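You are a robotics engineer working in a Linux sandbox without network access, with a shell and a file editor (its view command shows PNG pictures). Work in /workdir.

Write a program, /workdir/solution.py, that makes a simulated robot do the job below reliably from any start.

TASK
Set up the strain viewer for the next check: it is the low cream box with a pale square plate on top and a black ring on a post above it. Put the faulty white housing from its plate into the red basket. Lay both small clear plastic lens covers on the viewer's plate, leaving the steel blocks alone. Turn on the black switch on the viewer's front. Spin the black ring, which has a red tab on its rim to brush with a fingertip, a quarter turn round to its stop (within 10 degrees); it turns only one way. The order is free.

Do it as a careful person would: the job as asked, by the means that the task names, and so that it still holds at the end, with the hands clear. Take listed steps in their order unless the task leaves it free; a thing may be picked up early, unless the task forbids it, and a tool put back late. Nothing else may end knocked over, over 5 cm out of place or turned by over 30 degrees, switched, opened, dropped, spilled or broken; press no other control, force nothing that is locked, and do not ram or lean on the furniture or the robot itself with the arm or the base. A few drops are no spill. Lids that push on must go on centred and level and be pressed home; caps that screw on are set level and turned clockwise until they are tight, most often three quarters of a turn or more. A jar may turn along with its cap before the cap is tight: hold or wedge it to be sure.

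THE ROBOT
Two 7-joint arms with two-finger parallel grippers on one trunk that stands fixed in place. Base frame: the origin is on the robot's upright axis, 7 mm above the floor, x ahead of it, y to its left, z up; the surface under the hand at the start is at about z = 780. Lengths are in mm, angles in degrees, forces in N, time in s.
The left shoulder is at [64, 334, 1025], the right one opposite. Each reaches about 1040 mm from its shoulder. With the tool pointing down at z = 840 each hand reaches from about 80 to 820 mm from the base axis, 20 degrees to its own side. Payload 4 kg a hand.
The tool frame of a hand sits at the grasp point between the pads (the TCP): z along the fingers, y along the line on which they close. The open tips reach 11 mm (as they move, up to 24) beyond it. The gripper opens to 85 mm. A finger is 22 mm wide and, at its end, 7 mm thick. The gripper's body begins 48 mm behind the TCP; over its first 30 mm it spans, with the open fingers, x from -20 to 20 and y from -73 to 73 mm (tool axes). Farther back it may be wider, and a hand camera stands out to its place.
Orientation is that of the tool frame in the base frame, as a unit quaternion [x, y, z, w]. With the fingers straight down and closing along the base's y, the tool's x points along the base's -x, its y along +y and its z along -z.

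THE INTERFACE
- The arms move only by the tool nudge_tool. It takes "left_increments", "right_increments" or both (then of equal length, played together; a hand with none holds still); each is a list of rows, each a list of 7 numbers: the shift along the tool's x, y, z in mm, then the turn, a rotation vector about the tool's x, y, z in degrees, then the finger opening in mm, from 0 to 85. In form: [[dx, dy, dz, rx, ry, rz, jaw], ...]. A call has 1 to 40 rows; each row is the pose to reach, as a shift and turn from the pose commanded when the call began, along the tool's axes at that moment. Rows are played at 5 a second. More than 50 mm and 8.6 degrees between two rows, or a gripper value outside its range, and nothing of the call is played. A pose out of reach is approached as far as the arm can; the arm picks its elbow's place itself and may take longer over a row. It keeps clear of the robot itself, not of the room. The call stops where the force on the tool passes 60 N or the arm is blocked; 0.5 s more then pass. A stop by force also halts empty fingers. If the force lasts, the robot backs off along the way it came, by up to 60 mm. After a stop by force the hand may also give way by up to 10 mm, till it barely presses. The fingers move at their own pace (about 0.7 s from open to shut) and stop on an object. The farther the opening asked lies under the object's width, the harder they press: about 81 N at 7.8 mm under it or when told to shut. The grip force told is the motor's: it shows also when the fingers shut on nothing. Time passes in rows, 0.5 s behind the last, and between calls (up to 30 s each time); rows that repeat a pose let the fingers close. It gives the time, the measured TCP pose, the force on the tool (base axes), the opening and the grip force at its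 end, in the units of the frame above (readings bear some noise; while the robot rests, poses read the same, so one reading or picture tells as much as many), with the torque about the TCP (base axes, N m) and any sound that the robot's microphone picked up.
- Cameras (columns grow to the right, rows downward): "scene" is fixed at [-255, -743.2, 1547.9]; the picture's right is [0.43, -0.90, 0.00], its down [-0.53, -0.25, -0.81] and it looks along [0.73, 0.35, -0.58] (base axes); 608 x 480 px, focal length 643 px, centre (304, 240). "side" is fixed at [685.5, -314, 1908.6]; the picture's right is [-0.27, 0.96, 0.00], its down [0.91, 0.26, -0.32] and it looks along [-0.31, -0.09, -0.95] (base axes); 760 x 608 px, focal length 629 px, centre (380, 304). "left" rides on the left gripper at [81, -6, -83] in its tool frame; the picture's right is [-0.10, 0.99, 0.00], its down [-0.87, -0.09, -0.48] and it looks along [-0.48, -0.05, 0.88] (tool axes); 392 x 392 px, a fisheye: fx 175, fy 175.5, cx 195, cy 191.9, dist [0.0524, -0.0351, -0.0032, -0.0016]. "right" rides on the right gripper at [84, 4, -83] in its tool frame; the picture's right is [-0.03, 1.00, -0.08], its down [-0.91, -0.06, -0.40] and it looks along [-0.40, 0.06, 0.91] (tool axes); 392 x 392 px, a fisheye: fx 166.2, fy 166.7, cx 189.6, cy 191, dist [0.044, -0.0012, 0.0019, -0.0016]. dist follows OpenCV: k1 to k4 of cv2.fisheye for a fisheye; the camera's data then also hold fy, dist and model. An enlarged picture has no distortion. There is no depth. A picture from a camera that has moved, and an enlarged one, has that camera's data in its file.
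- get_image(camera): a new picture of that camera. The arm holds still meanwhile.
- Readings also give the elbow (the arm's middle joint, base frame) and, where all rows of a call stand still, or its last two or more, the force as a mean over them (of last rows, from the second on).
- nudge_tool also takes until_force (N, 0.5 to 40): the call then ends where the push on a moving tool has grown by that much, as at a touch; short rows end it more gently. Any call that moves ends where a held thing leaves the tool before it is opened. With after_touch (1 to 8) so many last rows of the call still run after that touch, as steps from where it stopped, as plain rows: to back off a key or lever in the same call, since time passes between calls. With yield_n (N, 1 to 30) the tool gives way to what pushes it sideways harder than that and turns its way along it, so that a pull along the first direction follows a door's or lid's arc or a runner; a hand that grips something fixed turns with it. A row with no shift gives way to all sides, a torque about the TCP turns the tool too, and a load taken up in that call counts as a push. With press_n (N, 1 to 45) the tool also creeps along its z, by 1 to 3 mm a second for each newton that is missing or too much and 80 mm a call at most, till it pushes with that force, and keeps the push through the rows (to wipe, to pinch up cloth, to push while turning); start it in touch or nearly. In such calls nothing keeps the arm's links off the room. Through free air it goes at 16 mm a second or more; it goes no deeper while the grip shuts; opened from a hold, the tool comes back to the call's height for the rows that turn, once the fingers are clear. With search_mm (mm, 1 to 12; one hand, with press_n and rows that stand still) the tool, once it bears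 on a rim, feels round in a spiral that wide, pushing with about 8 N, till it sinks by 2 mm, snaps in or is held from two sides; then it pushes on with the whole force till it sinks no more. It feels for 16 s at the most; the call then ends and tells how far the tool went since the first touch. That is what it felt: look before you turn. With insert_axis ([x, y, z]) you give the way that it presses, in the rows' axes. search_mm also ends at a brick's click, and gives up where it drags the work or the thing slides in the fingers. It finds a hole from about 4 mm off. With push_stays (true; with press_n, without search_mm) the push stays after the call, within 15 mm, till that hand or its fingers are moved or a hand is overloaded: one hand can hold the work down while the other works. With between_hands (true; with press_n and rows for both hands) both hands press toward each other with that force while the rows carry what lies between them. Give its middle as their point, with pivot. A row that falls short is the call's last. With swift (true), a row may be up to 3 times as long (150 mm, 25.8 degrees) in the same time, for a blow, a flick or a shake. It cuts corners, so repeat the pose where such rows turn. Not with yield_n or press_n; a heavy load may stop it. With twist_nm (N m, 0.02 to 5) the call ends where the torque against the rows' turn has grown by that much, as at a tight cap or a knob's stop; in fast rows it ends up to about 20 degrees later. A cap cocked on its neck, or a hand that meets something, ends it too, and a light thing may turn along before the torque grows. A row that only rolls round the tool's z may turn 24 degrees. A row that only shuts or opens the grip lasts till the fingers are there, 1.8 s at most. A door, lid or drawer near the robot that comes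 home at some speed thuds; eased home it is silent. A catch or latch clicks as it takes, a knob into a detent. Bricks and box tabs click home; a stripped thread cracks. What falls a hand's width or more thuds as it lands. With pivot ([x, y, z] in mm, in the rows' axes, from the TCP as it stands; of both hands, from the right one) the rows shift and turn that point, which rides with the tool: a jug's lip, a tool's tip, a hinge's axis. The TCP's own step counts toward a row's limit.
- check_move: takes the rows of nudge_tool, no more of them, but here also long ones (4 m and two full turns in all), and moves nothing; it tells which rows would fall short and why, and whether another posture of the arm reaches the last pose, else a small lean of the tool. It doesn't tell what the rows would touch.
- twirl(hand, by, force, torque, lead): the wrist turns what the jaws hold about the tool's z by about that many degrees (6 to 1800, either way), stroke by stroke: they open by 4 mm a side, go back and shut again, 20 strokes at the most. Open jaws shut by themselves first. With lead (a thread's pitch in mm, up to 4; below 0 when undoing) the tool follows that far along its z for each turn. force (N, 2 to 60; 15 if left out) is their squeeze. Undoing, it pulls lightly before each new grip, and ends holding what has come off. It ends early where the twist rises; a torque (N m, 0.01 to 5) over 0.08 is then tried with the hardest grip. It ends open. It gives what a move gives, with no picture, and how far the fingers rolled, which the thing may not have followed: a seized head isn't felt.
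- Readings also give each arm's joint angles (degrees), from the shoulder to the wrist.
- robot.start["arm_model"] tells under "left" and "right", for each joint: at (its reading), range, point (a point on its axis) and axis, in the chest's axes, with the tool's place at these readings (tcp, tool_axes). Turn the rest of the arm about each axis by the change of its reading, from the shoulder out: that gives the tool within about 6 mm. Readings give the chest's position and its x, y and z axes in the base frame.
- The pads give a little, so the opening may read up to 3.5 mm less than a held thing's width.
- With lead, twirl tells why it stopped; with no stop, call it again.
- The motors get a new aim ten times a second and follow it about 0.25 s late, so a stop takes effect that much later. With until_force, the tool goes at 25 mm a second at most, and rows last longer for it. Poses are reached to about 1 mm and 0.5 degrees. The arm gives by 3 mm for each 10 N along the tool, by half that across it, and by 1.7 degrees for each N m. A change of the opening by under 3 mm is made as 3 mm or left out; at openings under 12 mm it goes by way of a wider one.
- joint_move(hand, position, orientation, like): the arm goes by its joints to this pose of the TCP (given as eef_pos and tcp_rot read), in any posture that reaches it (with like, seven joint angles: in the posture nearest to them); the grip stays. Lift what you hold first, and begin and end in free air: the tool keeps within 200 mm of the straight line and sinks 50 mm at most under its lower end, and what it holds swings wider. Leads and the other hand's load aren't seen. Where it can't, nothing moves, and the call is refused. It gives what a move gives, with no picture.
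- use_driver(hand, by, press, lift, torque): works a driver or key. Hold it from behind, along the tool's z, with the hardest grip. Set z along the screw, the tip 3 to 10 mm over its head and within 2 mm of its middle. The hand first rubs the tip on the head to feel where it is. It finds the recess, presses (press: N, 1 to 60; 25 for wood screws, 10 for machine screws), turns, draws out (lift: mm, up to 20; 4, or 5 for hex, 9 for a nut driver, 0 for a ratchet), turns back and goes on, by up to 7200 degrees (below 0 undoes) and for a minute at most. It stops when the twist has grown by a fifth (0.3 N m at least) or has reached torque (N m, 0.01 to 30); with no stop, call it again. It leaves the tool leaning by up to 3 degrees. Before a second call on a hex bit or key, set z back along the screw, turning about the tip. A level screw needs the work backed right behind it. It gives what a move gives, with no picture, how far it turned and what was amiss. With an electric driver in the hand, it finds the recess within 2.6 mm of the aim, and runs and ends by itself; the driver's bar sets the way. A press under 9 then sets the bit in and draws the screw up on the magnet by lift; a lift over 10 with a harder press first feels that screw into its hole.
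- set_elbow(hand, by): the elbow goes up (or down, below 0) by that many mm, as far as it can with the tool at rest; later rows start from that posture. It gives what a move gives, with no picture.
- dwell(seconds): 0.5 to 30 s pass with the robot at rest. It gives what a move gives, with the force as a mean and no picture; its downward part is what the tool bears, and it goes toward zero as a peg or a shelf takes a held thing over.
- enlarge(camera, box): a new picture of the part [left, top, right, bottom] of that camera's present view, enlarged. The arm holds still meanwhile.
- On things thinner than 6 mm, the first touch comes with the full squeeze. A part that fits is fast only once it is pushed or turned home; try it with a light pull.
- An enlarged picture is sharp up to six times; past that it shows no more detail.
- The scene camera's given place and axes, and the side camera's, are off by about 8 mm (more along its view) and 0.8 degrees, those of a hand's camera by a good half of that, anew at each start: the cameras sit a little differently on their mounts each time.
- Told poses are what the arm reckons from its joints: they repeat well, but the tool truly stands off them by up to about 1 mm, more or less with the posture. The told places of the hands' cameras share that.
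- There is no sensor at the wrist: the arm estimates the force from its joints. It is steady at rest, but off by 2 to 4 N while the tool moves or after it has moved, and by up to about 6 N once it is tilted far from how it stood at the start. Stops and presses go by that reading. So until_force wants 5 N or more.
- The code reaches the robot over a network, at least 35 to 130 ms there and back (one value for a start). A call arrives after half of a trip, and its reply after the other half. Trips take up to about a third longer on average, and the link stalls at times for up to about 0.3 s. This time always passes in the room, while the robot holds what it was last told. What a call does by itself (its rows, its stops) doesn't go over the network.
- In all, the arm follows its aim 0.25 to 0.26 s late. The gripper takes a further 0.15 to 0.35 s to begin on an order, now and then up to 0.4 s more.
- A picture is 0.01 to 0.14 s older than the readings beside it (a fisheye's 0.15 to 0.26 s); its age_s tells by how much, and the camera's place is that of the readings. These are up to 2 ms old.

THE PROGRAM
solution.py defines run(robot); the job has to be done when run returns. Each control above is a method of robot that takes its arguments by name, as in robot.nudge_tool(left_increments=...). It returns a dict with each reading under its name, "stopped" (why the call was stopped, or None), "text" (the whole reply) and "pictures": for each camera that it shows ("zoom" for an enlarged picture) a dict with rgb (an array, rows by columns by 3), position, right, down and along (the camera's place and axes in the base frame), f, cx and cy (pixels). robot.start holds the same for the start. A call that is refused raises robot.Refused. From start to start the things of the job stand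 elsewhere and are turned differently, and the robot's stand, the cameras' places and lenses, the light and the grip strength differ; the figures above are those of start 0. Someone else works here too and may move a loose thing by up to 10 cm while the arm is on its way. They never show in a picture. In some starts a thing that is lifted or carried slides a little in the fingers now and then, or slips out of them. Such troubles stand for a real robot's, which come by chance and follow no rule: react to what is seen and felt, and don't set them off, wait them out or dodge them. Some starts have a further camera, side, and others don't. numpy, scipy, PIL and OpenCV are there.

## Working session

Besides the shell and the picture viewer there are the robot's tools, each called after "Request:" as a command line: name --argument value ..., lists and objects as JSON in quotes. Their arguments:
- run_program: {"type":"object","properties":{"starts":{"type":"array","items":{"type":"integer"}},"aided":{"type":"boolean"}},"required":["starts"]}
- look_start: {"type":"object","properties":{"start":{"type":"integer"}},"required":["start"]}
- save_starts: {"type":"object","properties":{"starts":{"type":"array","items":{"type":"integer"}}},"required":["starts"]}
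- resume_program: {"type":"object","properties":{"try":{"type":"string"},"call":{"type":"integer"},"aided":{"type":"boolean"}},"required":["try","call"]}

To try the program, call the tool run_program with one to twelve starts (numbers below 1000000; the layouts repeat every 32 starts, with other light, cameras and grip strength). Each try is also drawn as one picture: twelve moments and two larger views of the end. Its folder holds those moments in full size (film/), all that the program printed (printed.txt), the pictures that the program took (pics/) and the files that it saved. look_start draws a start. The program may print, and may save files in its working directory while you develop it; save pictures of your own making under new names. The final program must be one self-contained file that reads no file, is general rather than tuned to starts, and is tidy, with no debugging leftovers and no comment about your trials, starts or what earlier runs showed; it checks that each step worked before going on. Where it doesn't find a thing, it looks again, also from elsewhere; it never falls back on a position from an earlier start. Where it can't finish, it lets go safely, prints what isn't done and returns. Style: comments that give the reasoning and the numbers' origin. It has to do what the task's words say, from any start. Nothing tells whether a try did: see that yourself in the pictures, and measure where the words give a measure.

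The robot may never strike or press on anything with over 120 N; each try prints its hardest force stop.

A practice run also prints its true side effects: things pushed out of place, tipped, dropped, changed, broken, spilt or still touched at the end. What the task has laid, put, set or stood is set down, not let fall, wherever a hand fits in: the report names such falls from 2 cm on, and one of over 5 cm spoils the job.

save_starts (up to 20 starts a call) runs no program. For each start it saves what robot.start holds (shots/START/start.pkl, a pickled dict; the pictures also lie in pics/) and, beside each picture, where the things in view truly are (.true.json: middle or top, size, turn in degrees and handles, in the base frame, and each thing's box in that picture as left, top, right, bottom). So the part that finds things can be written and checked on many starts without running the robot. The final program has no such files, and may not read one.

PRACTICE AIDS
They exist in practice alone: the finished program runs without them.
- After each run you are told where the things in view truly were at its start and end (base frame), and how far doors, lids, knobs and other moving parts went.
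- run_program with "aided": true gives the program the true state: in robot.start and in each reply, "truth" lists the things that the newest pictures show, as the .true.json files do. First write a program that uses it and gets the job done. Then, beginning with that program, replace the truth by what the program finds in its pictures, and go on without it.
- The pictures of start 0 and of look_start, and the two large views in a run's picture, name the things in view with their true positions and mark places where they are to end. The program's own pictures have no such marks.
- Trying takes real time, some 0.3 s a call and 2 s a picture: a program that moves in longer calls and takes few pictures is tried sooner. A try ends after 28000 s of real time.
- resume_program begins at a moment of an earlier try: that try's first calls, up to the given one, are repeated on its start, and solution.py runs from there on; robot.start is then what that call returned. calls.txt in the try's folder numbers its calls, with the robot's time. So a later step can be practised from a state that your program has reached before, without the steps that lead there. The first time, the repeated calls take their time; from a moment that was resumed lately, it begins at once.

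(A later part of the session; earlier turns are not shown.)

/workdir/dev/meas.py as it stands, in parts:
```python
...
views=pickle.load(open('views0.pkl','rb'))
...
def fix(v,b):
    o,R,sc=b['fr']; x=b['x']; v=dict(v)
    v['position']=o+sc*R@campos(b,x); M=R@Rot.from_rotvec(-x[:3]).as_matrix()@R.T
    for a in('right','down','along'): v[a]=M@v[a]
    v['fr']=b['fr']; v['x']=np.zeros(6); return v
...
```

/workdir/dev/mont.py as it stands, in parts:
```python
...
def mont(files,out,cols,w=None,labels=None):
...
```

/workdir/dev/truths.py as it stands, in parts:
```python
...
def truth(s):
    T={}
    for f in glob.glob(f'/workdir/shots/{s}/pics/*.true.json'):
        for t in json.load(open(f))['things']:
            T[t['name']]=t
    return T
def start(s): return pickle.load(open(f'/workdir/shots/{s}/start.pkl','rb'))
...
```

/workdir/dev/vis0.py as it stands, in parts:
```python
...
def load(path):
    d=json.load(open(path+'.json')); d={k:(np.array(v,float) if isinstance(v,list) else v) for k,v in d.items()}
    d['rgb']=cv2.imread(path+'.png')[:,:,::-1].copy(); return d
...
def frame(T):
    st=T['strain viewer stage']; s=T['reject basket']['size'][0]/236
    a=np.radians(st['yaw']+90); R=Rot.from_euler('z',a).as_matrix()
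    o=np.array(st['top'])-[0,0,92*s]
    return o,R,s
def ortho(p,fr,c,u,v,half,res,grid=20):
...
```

View /workdir/dev/m1.png

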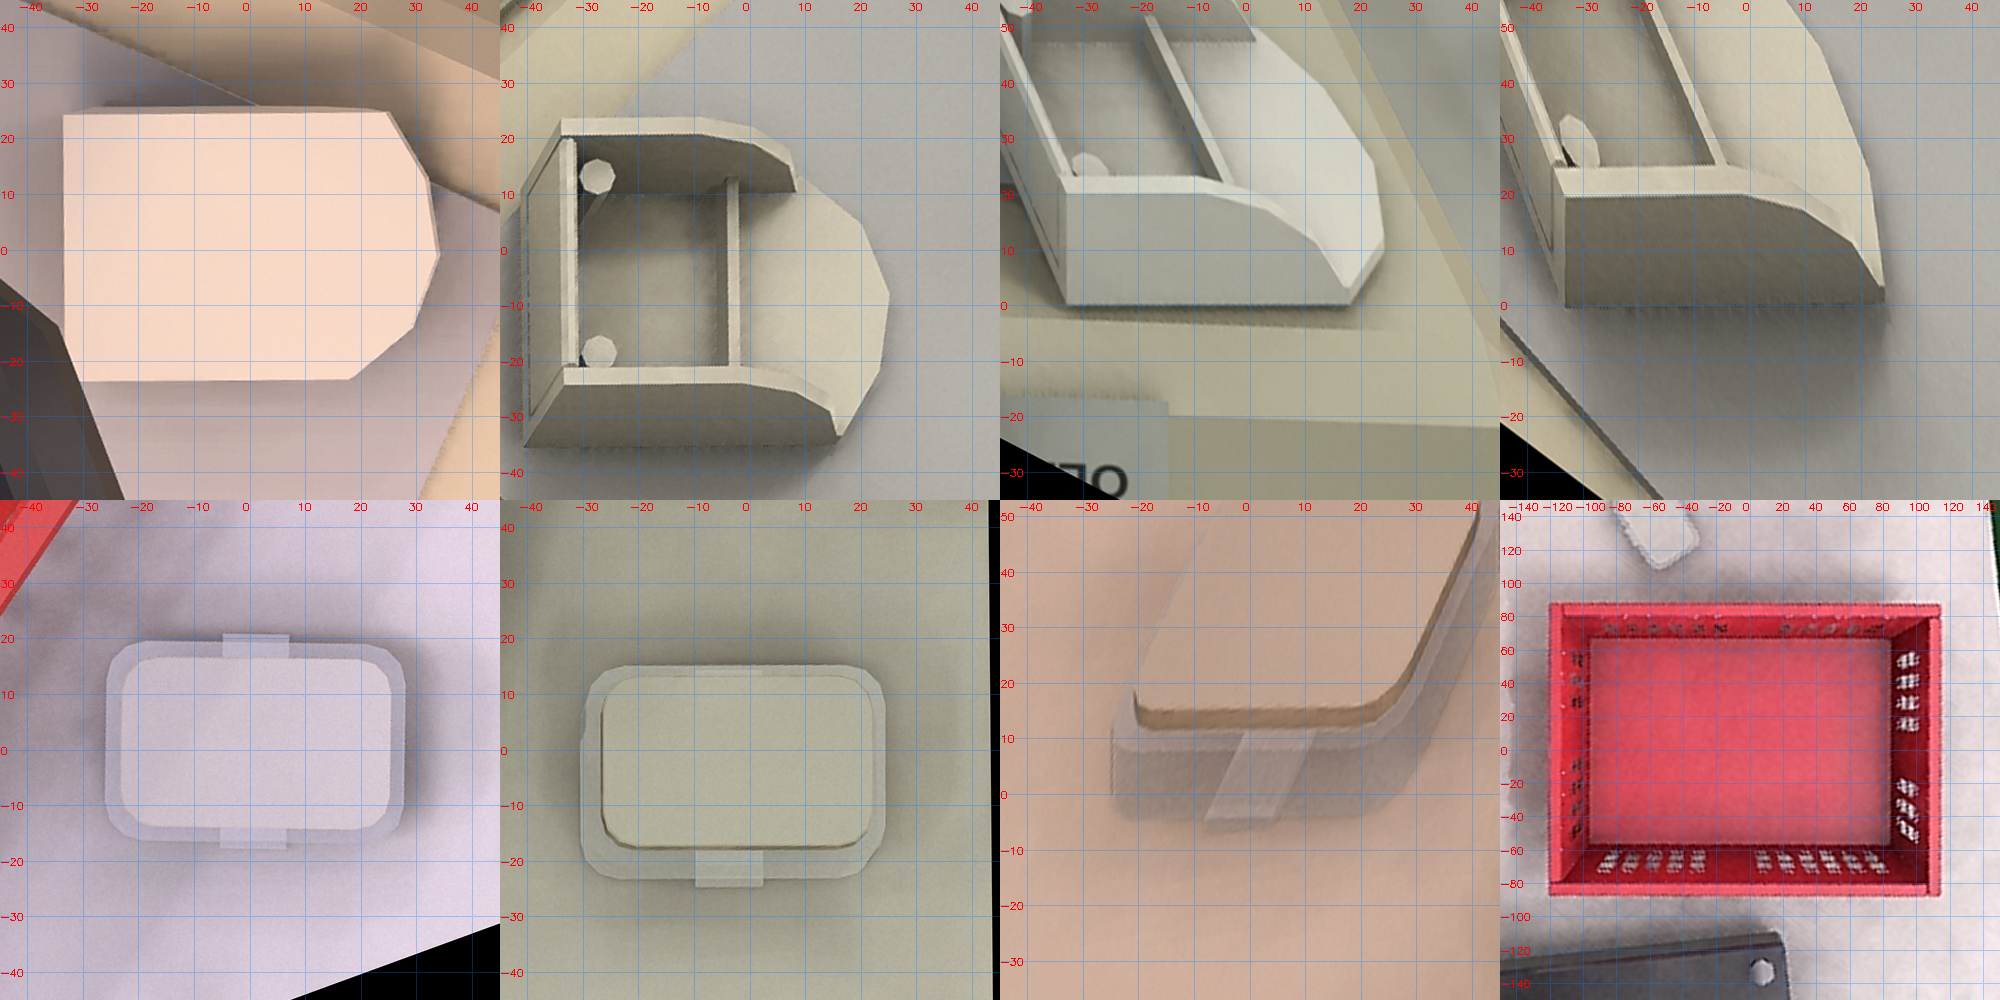

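View /workdir/dev/m2.png

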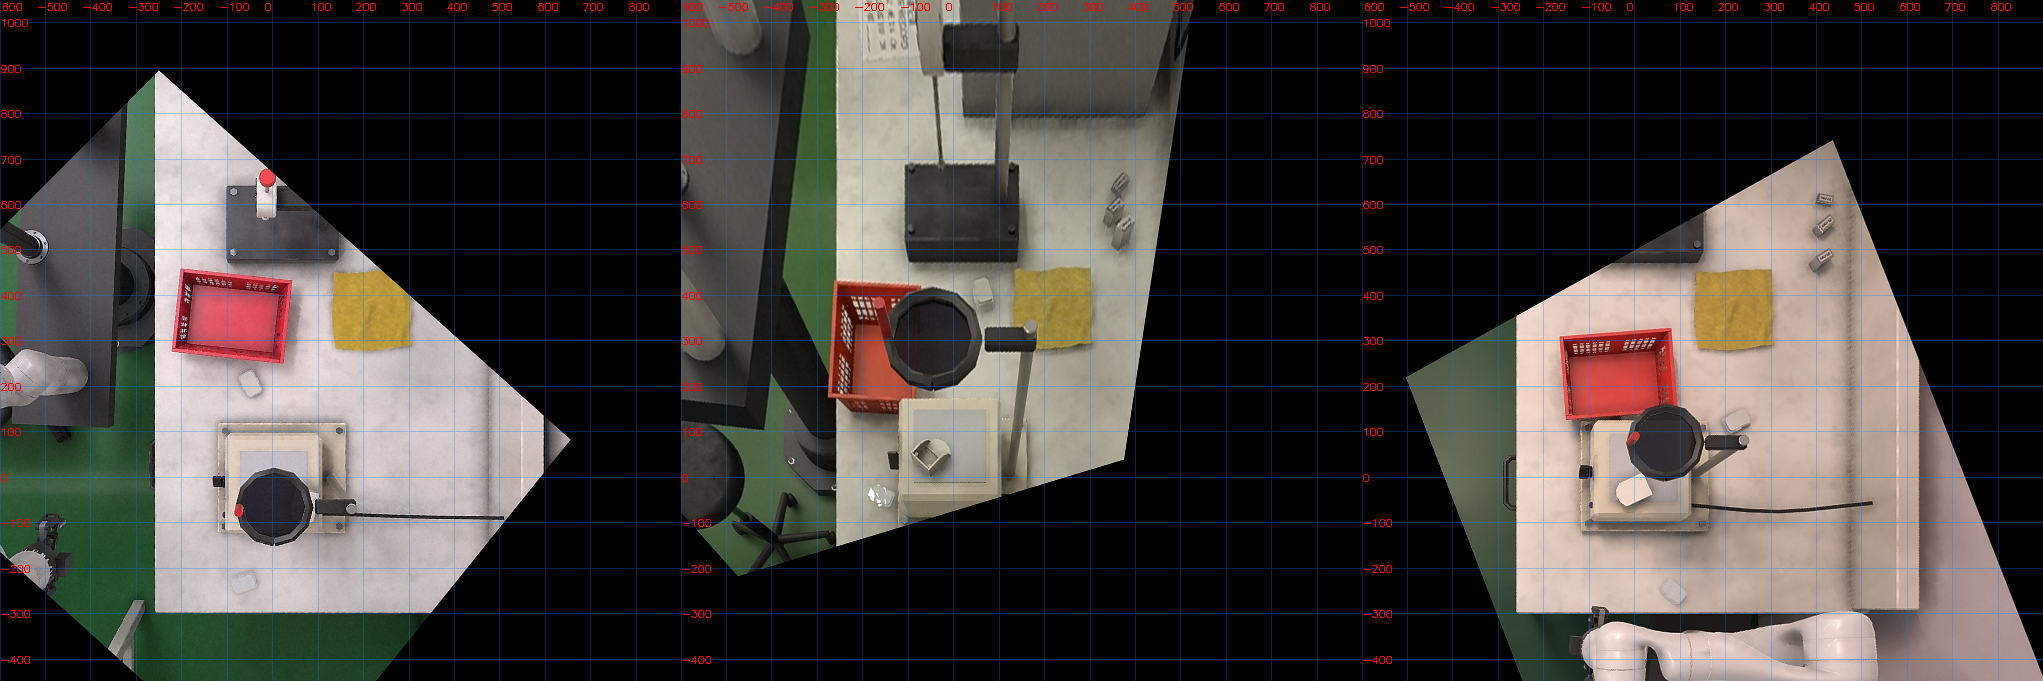

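```bash
cd /workdir; cat > solution.py <<'E'
import numpy as np, time, json
from scipy.spatial.transform import Rotation as Rot
def proj(p,X):
    d=np.array(X)-p['position']; z=d@p['along']
    return np.array([p['cx']+p['f']*(d@p['right'])/z,p['cy']+p['f']*(d@p['down'])/z]),z
def run(robot):
    s=robot.start; p=s['pictures']['side']; log=[]
    P=np.array([420.,-400,1220])
    def shot(r,tag):
        R=Rot.from_quat(r['right_tcp_rot']).as_matrix()
        u,z=proj(p,np.array(r['right_eef_pos'])-R[:,2]*110); h=150*p['f']/z
        robot.enlarge(camera='side',box=[float(v) for v in (u[0]-h,u[1]-h,u[0]+h,u[1]+h)])
        log.append((tag,r['right_eef_pos'],r['right_tcp_rot'],r['right_width']))
    v=p['position']-P; v/=np.linalg.norm(v); z=np.array([1.,0,0]); z-=v*(z@v); z/=np.linalg.norm(z)
    for tag,R in [('side',np.c_[np.cross(v,z),v,z]),('top',np.c_[v,np.cross(z,v),z])]:
        t=time.time()
        r=robot.joint_move(hand='right',position=list(P+z*110),orientation=list(Rot.from_matrix(R).as_quat()))
        print('jm',time.time()-t,r['time'],r['right_joint angles'])
        for w in (85,62,35,0):
            t=time.time()
            r=robot.nudge_tool(right_increments=[[0,0,0,0,0,0,w]]*4); shot(r,tag); print(time.time()-t,r['time'],r['right_width'])
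    json.dump(log,open('log.json','w'))
    robot.get_image(camera='side')
    q=s['right_joint angles']
    t=time.time();r=robot.joint_move(hand='right',position=s['right_eef_pos'],orientation=s['right_tcp_rot'],like=q)
    print('jm',time.time()-t,r['time'],r['right_joint angles'],q)
    r=robot.joint_move(hand='right',position=[300.2, -499.9, 1249.3],orientation=[1.0, -0.001, -0.001, 0.0],like=[-100.2, 21.7, -103.7, 67.2, 23.5, 116.3, 6.3])
    print('jm',r['time'],r['right_joint angles'])
    for d in ([0,0,40],[0,100,0],[0,100,0],[-100,0,0],[0,0,100],[0,0,0],[0,0,0],[0,0,-100],[100,0,0],[0,-200,0],[0,0,-40]):
        t=time.time();r=robot.nudge_tool(right_increments=[[d[0]*k/8,d[1]*k/8,d[2]*k/8,0,0,0,85] for k in range(1,9)])
        print(round(time.time()-t,2),r['time'],r['right_eef_pos'],r['right_joint angles'],r['right_ft_force'])
E
```

```text
(no output)
```

Request:
run_program --starts '[0]' --aided true

```text
start 0: the program ran to its end; ended at 71 s after 32 calls; force stops 0; side effects: none; picture: runs/005_start0/film.png
truly, at the start (base frame, mm): faulty housing middle [436.0, -486.0, 878.0], turned 85.0 degrees; reject basket middle [495.0, -230.0, 809.0], turned 141.0 degrees; sample lens cover middle [592.0, -719.0, 788.0], turned -80.0 degrees; strain viewer stage top [497.0, -538.0, 868.0], turned -93.0 degrees; dull lens cover middle [719.0, -381.0, 788.0], turned 10.0 degrees; strain viewer switch middle [389.0, -533.0, 830.0], turned to 0.0 degrees (shut 0.0, open 90.0); strain viewer filter ring middle [490.0, -538.0, 1052.0], turned to 0.0 degrees (shut 0.0, open 90.0); thickness gauge plunger middle [508.0, -11.0, 1022.0], slid to -0.0 (shut 0.0, open 43.0)
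truly, at the end (base frame, mm): faulty housing middle [436.0, -486.0, 878.0], turned 85.0 degrees; reject basket middle [495.0, -230.0, 809.0], turned 141.0 degrees; sample lens cover middle [592.0, -719.0, 788.0], turned -80.0 degrees; strain viewer stage top [497.0, -538.0, 868.0], turned -93.0 degrees; dull lens cover middle [719.0, -381.0, 788.0], turned 10.0 degrees; strain viewer switch middle [389.0, -533.0, 830.0], turned to 0.0 degrees (shut 0.0, open 90.0); strain viewer filter ring middle [490.0, -538.0, 1052.0], turned to 0.0 degrees (shut 0.0, open 90.0); thickness gauge plunger middle [508.0, -11.0, 1022.0], slid to -0.0 (shut 0.0, open 43.0)
truly, parts that move: strain viewer switch turns from 0 (shut) to 90 (open) degrees: 0 at the start, 0 to 0 on the way, 0 at the end; strain viewer filter ring turns from 0 (shut) to 90 (open) degrees: 0 at the start, 0 to 0 on the way, 0 at the end; thickness gauge plunger slides from 0 (shut) to 43 (open) mm: -0 at the start, -0 to -0 on the way, -0 at the end
jm 6.062413930892944 6.3 [-16.5, -13.2, 2.5, 130.5, -109.9, 16.0, -145.3]
2.258401393890381 7.6 85.1
2.7102527618408203 9.6 62.4
2.7732133865356445 11.4 35.3
2.857579231262207 13.7 0.0
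jm 9.0950608253479 21.4 [19.8, -16.6, 29.4, 131.2, 26.1, -6.0, -8.7]
3.3048195838928223 23.7 85.1
2.767754077911377 25.7 62.4
2.7902467250823975 27.8 35.3
2.725175619125366 29.6 0.0
jm 10.931313276290894 37.8 [-22.3, -3.2, -0.2, 83.5, 0.1, 99.9, -157.9] [-31.3, -3.2, -8.4, 83.3, -0.5, 99.9, -157.3]
jm 46.9 [-100.4, 20.8, -102.3, 67.1, 22.7, 115.9, 7.4]
2.61 49.0 [299.4, -499.8, 1209.1] [-106.4, 22.3, -106.4, 76.6, 22.5, 108.6, 6.0] [-0.5, -0.8, 2.6]
2.34 51.2 [300.3, -599.7, 1209.6] [-98.1, 26.9, -90.4, 66.4, 28.9, 111.2, 18.7] [0.1, -0.8, 1.0]
2.31 53.3 [300.5, -699.9, 1209.1] [-87.6, 32.7, -74.3, 50.4, 35.0, 115.2, 32.4] [1.3, 0.2, -0.3]
2.48 55.5 [199.5, -699.2, 1209.3] [-110.7, 28.3, -81.6, 60.5, 30.3, 111.9, 42.3] [1.6, -1.1, 1.2]
2.36 57.6 [199.3, -699.3, 1108.8] [-118.1, 30.4, -82.9, 80.7, 30.2, 94.6, 38.7] [1.2, -0.4, 1.3]
2.17 59.8 [199.5, -699.3, 1109.3] [-118.2, 30.4, -82.9, 80.7, 30.2, 94.5, 38.7] [1.3, -0.4, 1.3]
2.35 61.9 [199.5, -699.3, 1109.3] [-118.2, 30.3, -82.9, 80.7, 30.2, 94.5, 38.7] [1.3, -0.4, 1.3]
2.38 64.1 [199.0, -699.4, 1210.2] [-110.6, 28.0, -81.0, 60.2, 30.0, 112.0, 42.6] [-1.0, -1.2, 0.5]
2.33 66.2 [299.4, -700.1, 1208.9] [-87.6, 32.3, -73.2, 50.5, 34.3, 114.9, 32.9] [0.8, -0.5, 0.2]
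2.46 68.4 [300.4, -499.5, 1208.5] [-115.8, 11.5, -97.4, 76.7, 11.9, 104.5, 20.9] [1.6, -1.7, 2.6]
2.3 70.5 [299.7, -499.6, 1249.8] [-106.3, 11.6, -90.1, 67.1, 12.5, 112.4, 20.7] [1.2, -1.5, 1.4]
```

```bash
cd /workdir/dev; cat > meas2.py <<'E'
from meas import *
log=json.load(open('../runs/005_start0/log.json'))
import glob
fs=sorted(glob.glob('../runs/005_start0/pics/*_zoom.png')); ims=[]
for f,(tag,p,q,w) in zip(fs,log):
    v=fix(load(f[:-4]),views[0]); fr=(np.array(p),Rot.from_quat(q).as_matrix(),1)
    ims.append(ortho(v,fr,[0,0,-85],Z,X if tag=='side' else -Y,120,.4,20))
mont([ims[i] for i in (0,3,4,5,6,7)],'m1.png',3)
E
python3 meas2.py
```

```text
(no output)
```

View /workdir/dev/m1.png

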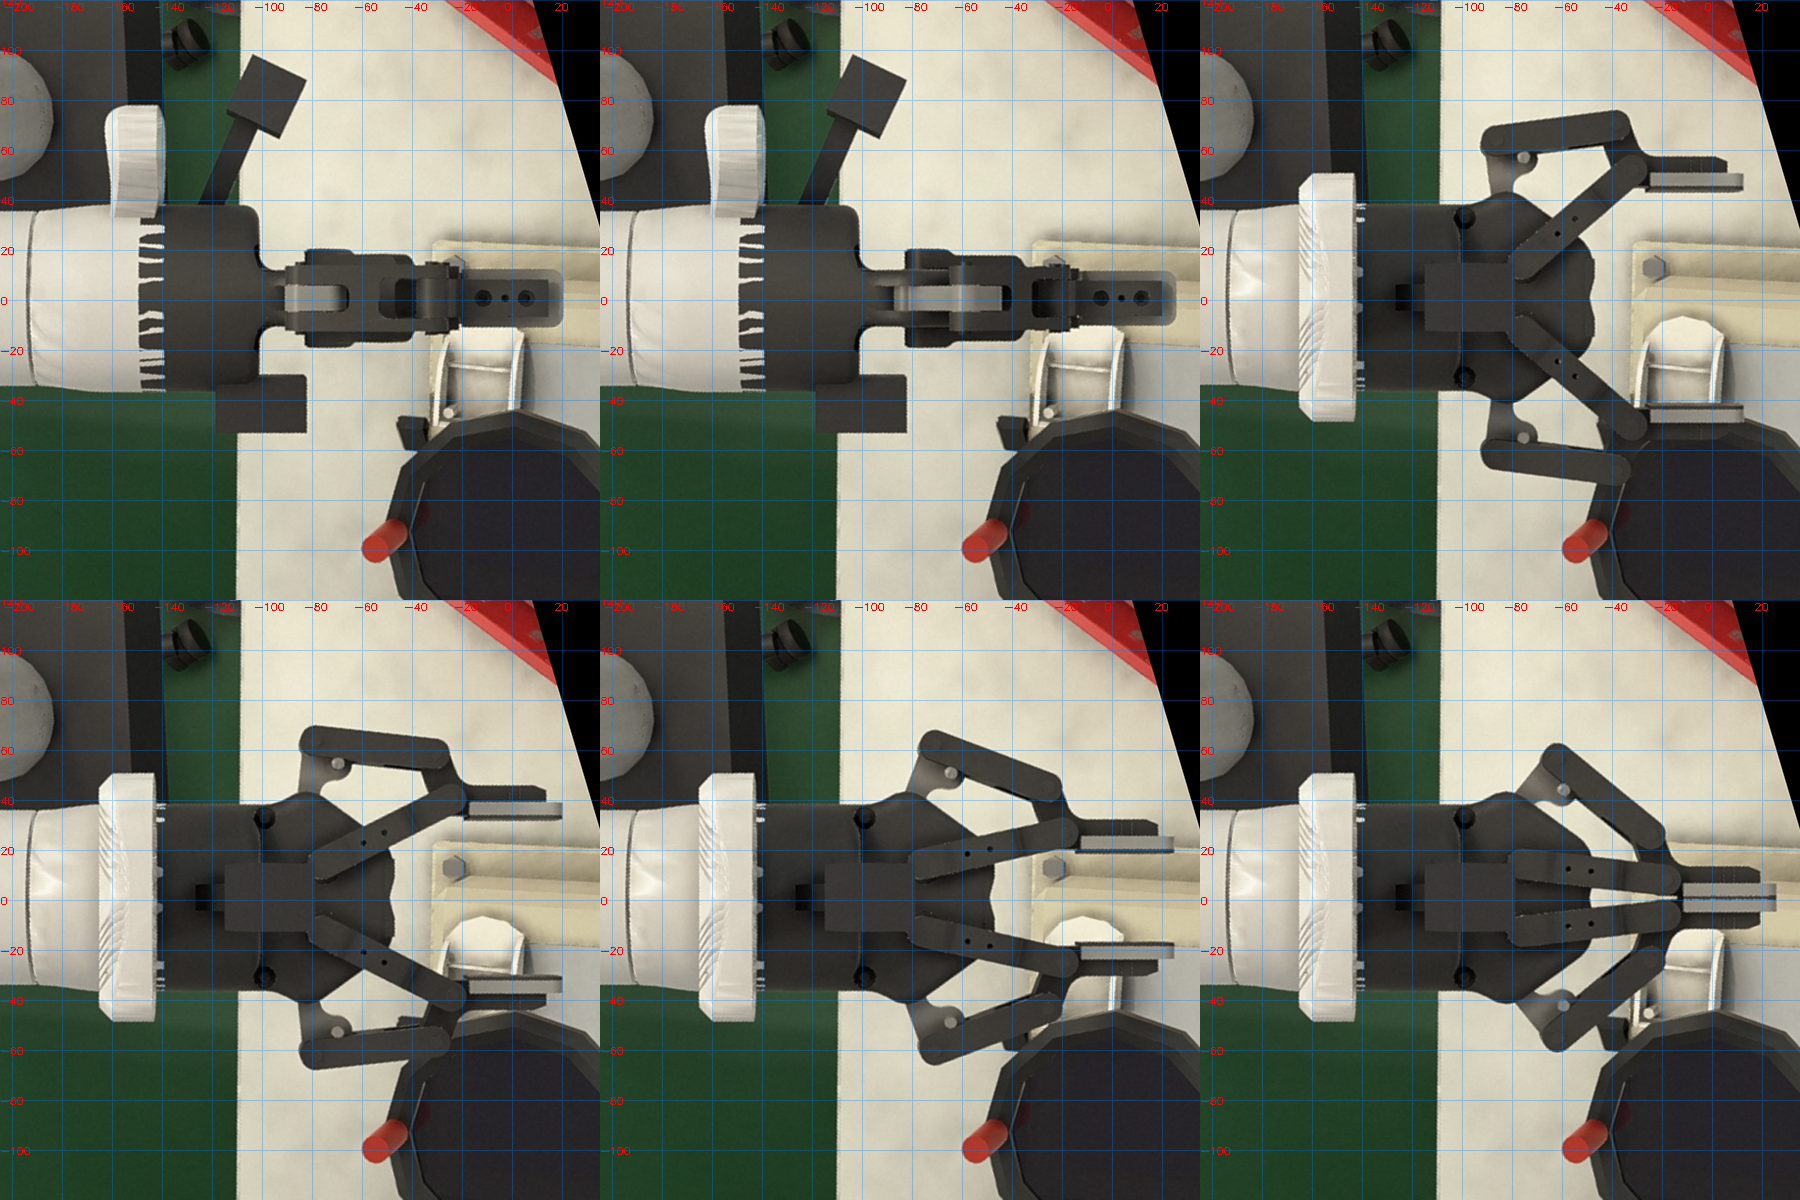

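```bash
cd /workdir/dev; cat > room.py <<'E'
from vis0 import *; from truths import *; from mont import *
ROOM=[([-260,-300,-40],[490,2000,0]),([470,-300,0],[490,2000,120]),([-100,470,0],[140,630,35]),([-45,520,35],[125,580,335]),([20,790,0],[430,1400,400]),
 ([-1300,-1100,-40],[-500,-450,0]),([560,-1500,-820],[560,2000,400])]
ROB=[([-80,-420,700],[160,420,740]),([-25,-25,740],[25,25,1500]),([-60,-100,1450],[60,100,1650])]
def wire(im,p,lo,hi,fr,col):
    o,R,s=fr
    for ax in range(3):
        for a in (0,1):
            for b in (0,1):
                P=np.zeros((60,3)); P[:,ax]=np.linspace(lo[ax],hi[ax],60); P[:,(ax+1)%3]=(lo,hi)[a][(ax+1)%3]; P[:,(ax+2)%3]=(lo,hi)[b][(ax+2)%3]
                Q=o+s*P@R.T; ok=(Q-p['position'])@p['along']>100
                if ok.sum()>1: cv2.polylines(im,[proj(p,Q[ok]).astype(np.int32)],False,col,1)
def show(L,out='m1.png'):
  ims=[]
  for s,c in L:
    p=start(s)['pictures'][c]; im=p['rgb'][:,:,::-1].copy()
    for lo,hi in ROOM: wire(im,p,lo,hi,frame(truth(s)),(255,0,0))
    for lo,hi in ROB: wire(im,p,lo,hi,(np.zeros(3),np.eye(3),1),(0,255,255))
    ims.append(im)
  mont(ims,out,3,w=660,labels=L)
def sees(P,viewer=True):
    out=[]
    for s in range(40):
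        d=start(s); o,R,sc=frame(truth(s)); Q=o+sc*R@np.array(P) if viewer else np.array(P)
        for c in('scene','side'):
            p=d['pictures'][c]; u=proj(p,Q); H,W=p['rgb'].shape[:2]
            if (Q-p['position'])@p['along']>0 and 0<u[0]<W and 0<u[1]<H: out.append((s,c))
    return out
if __name__=='__main__':
    print(sees([0,0,1600],False)); print(sees([-700,-700,250])); print(sees([560,500,400]))
    show([(2,'scene'),(4,'side'),(15,'scene'),(30,'scene'),(2,'side'),(27,'scene')])
E
python3 room.py
```

```text
[]
[(6, 'scene'), (8, 'scene'), (10, 'scene'), (33, 'scene'), (36, 'scene'), (39, 'scene')]
[(5, 'scene'), (7, 'scene'), (23, 'scene'), (24, 'scene'), (25, 'scene'), (30, 'scene'), (34, 'scene'), (37, 'scene')]
```

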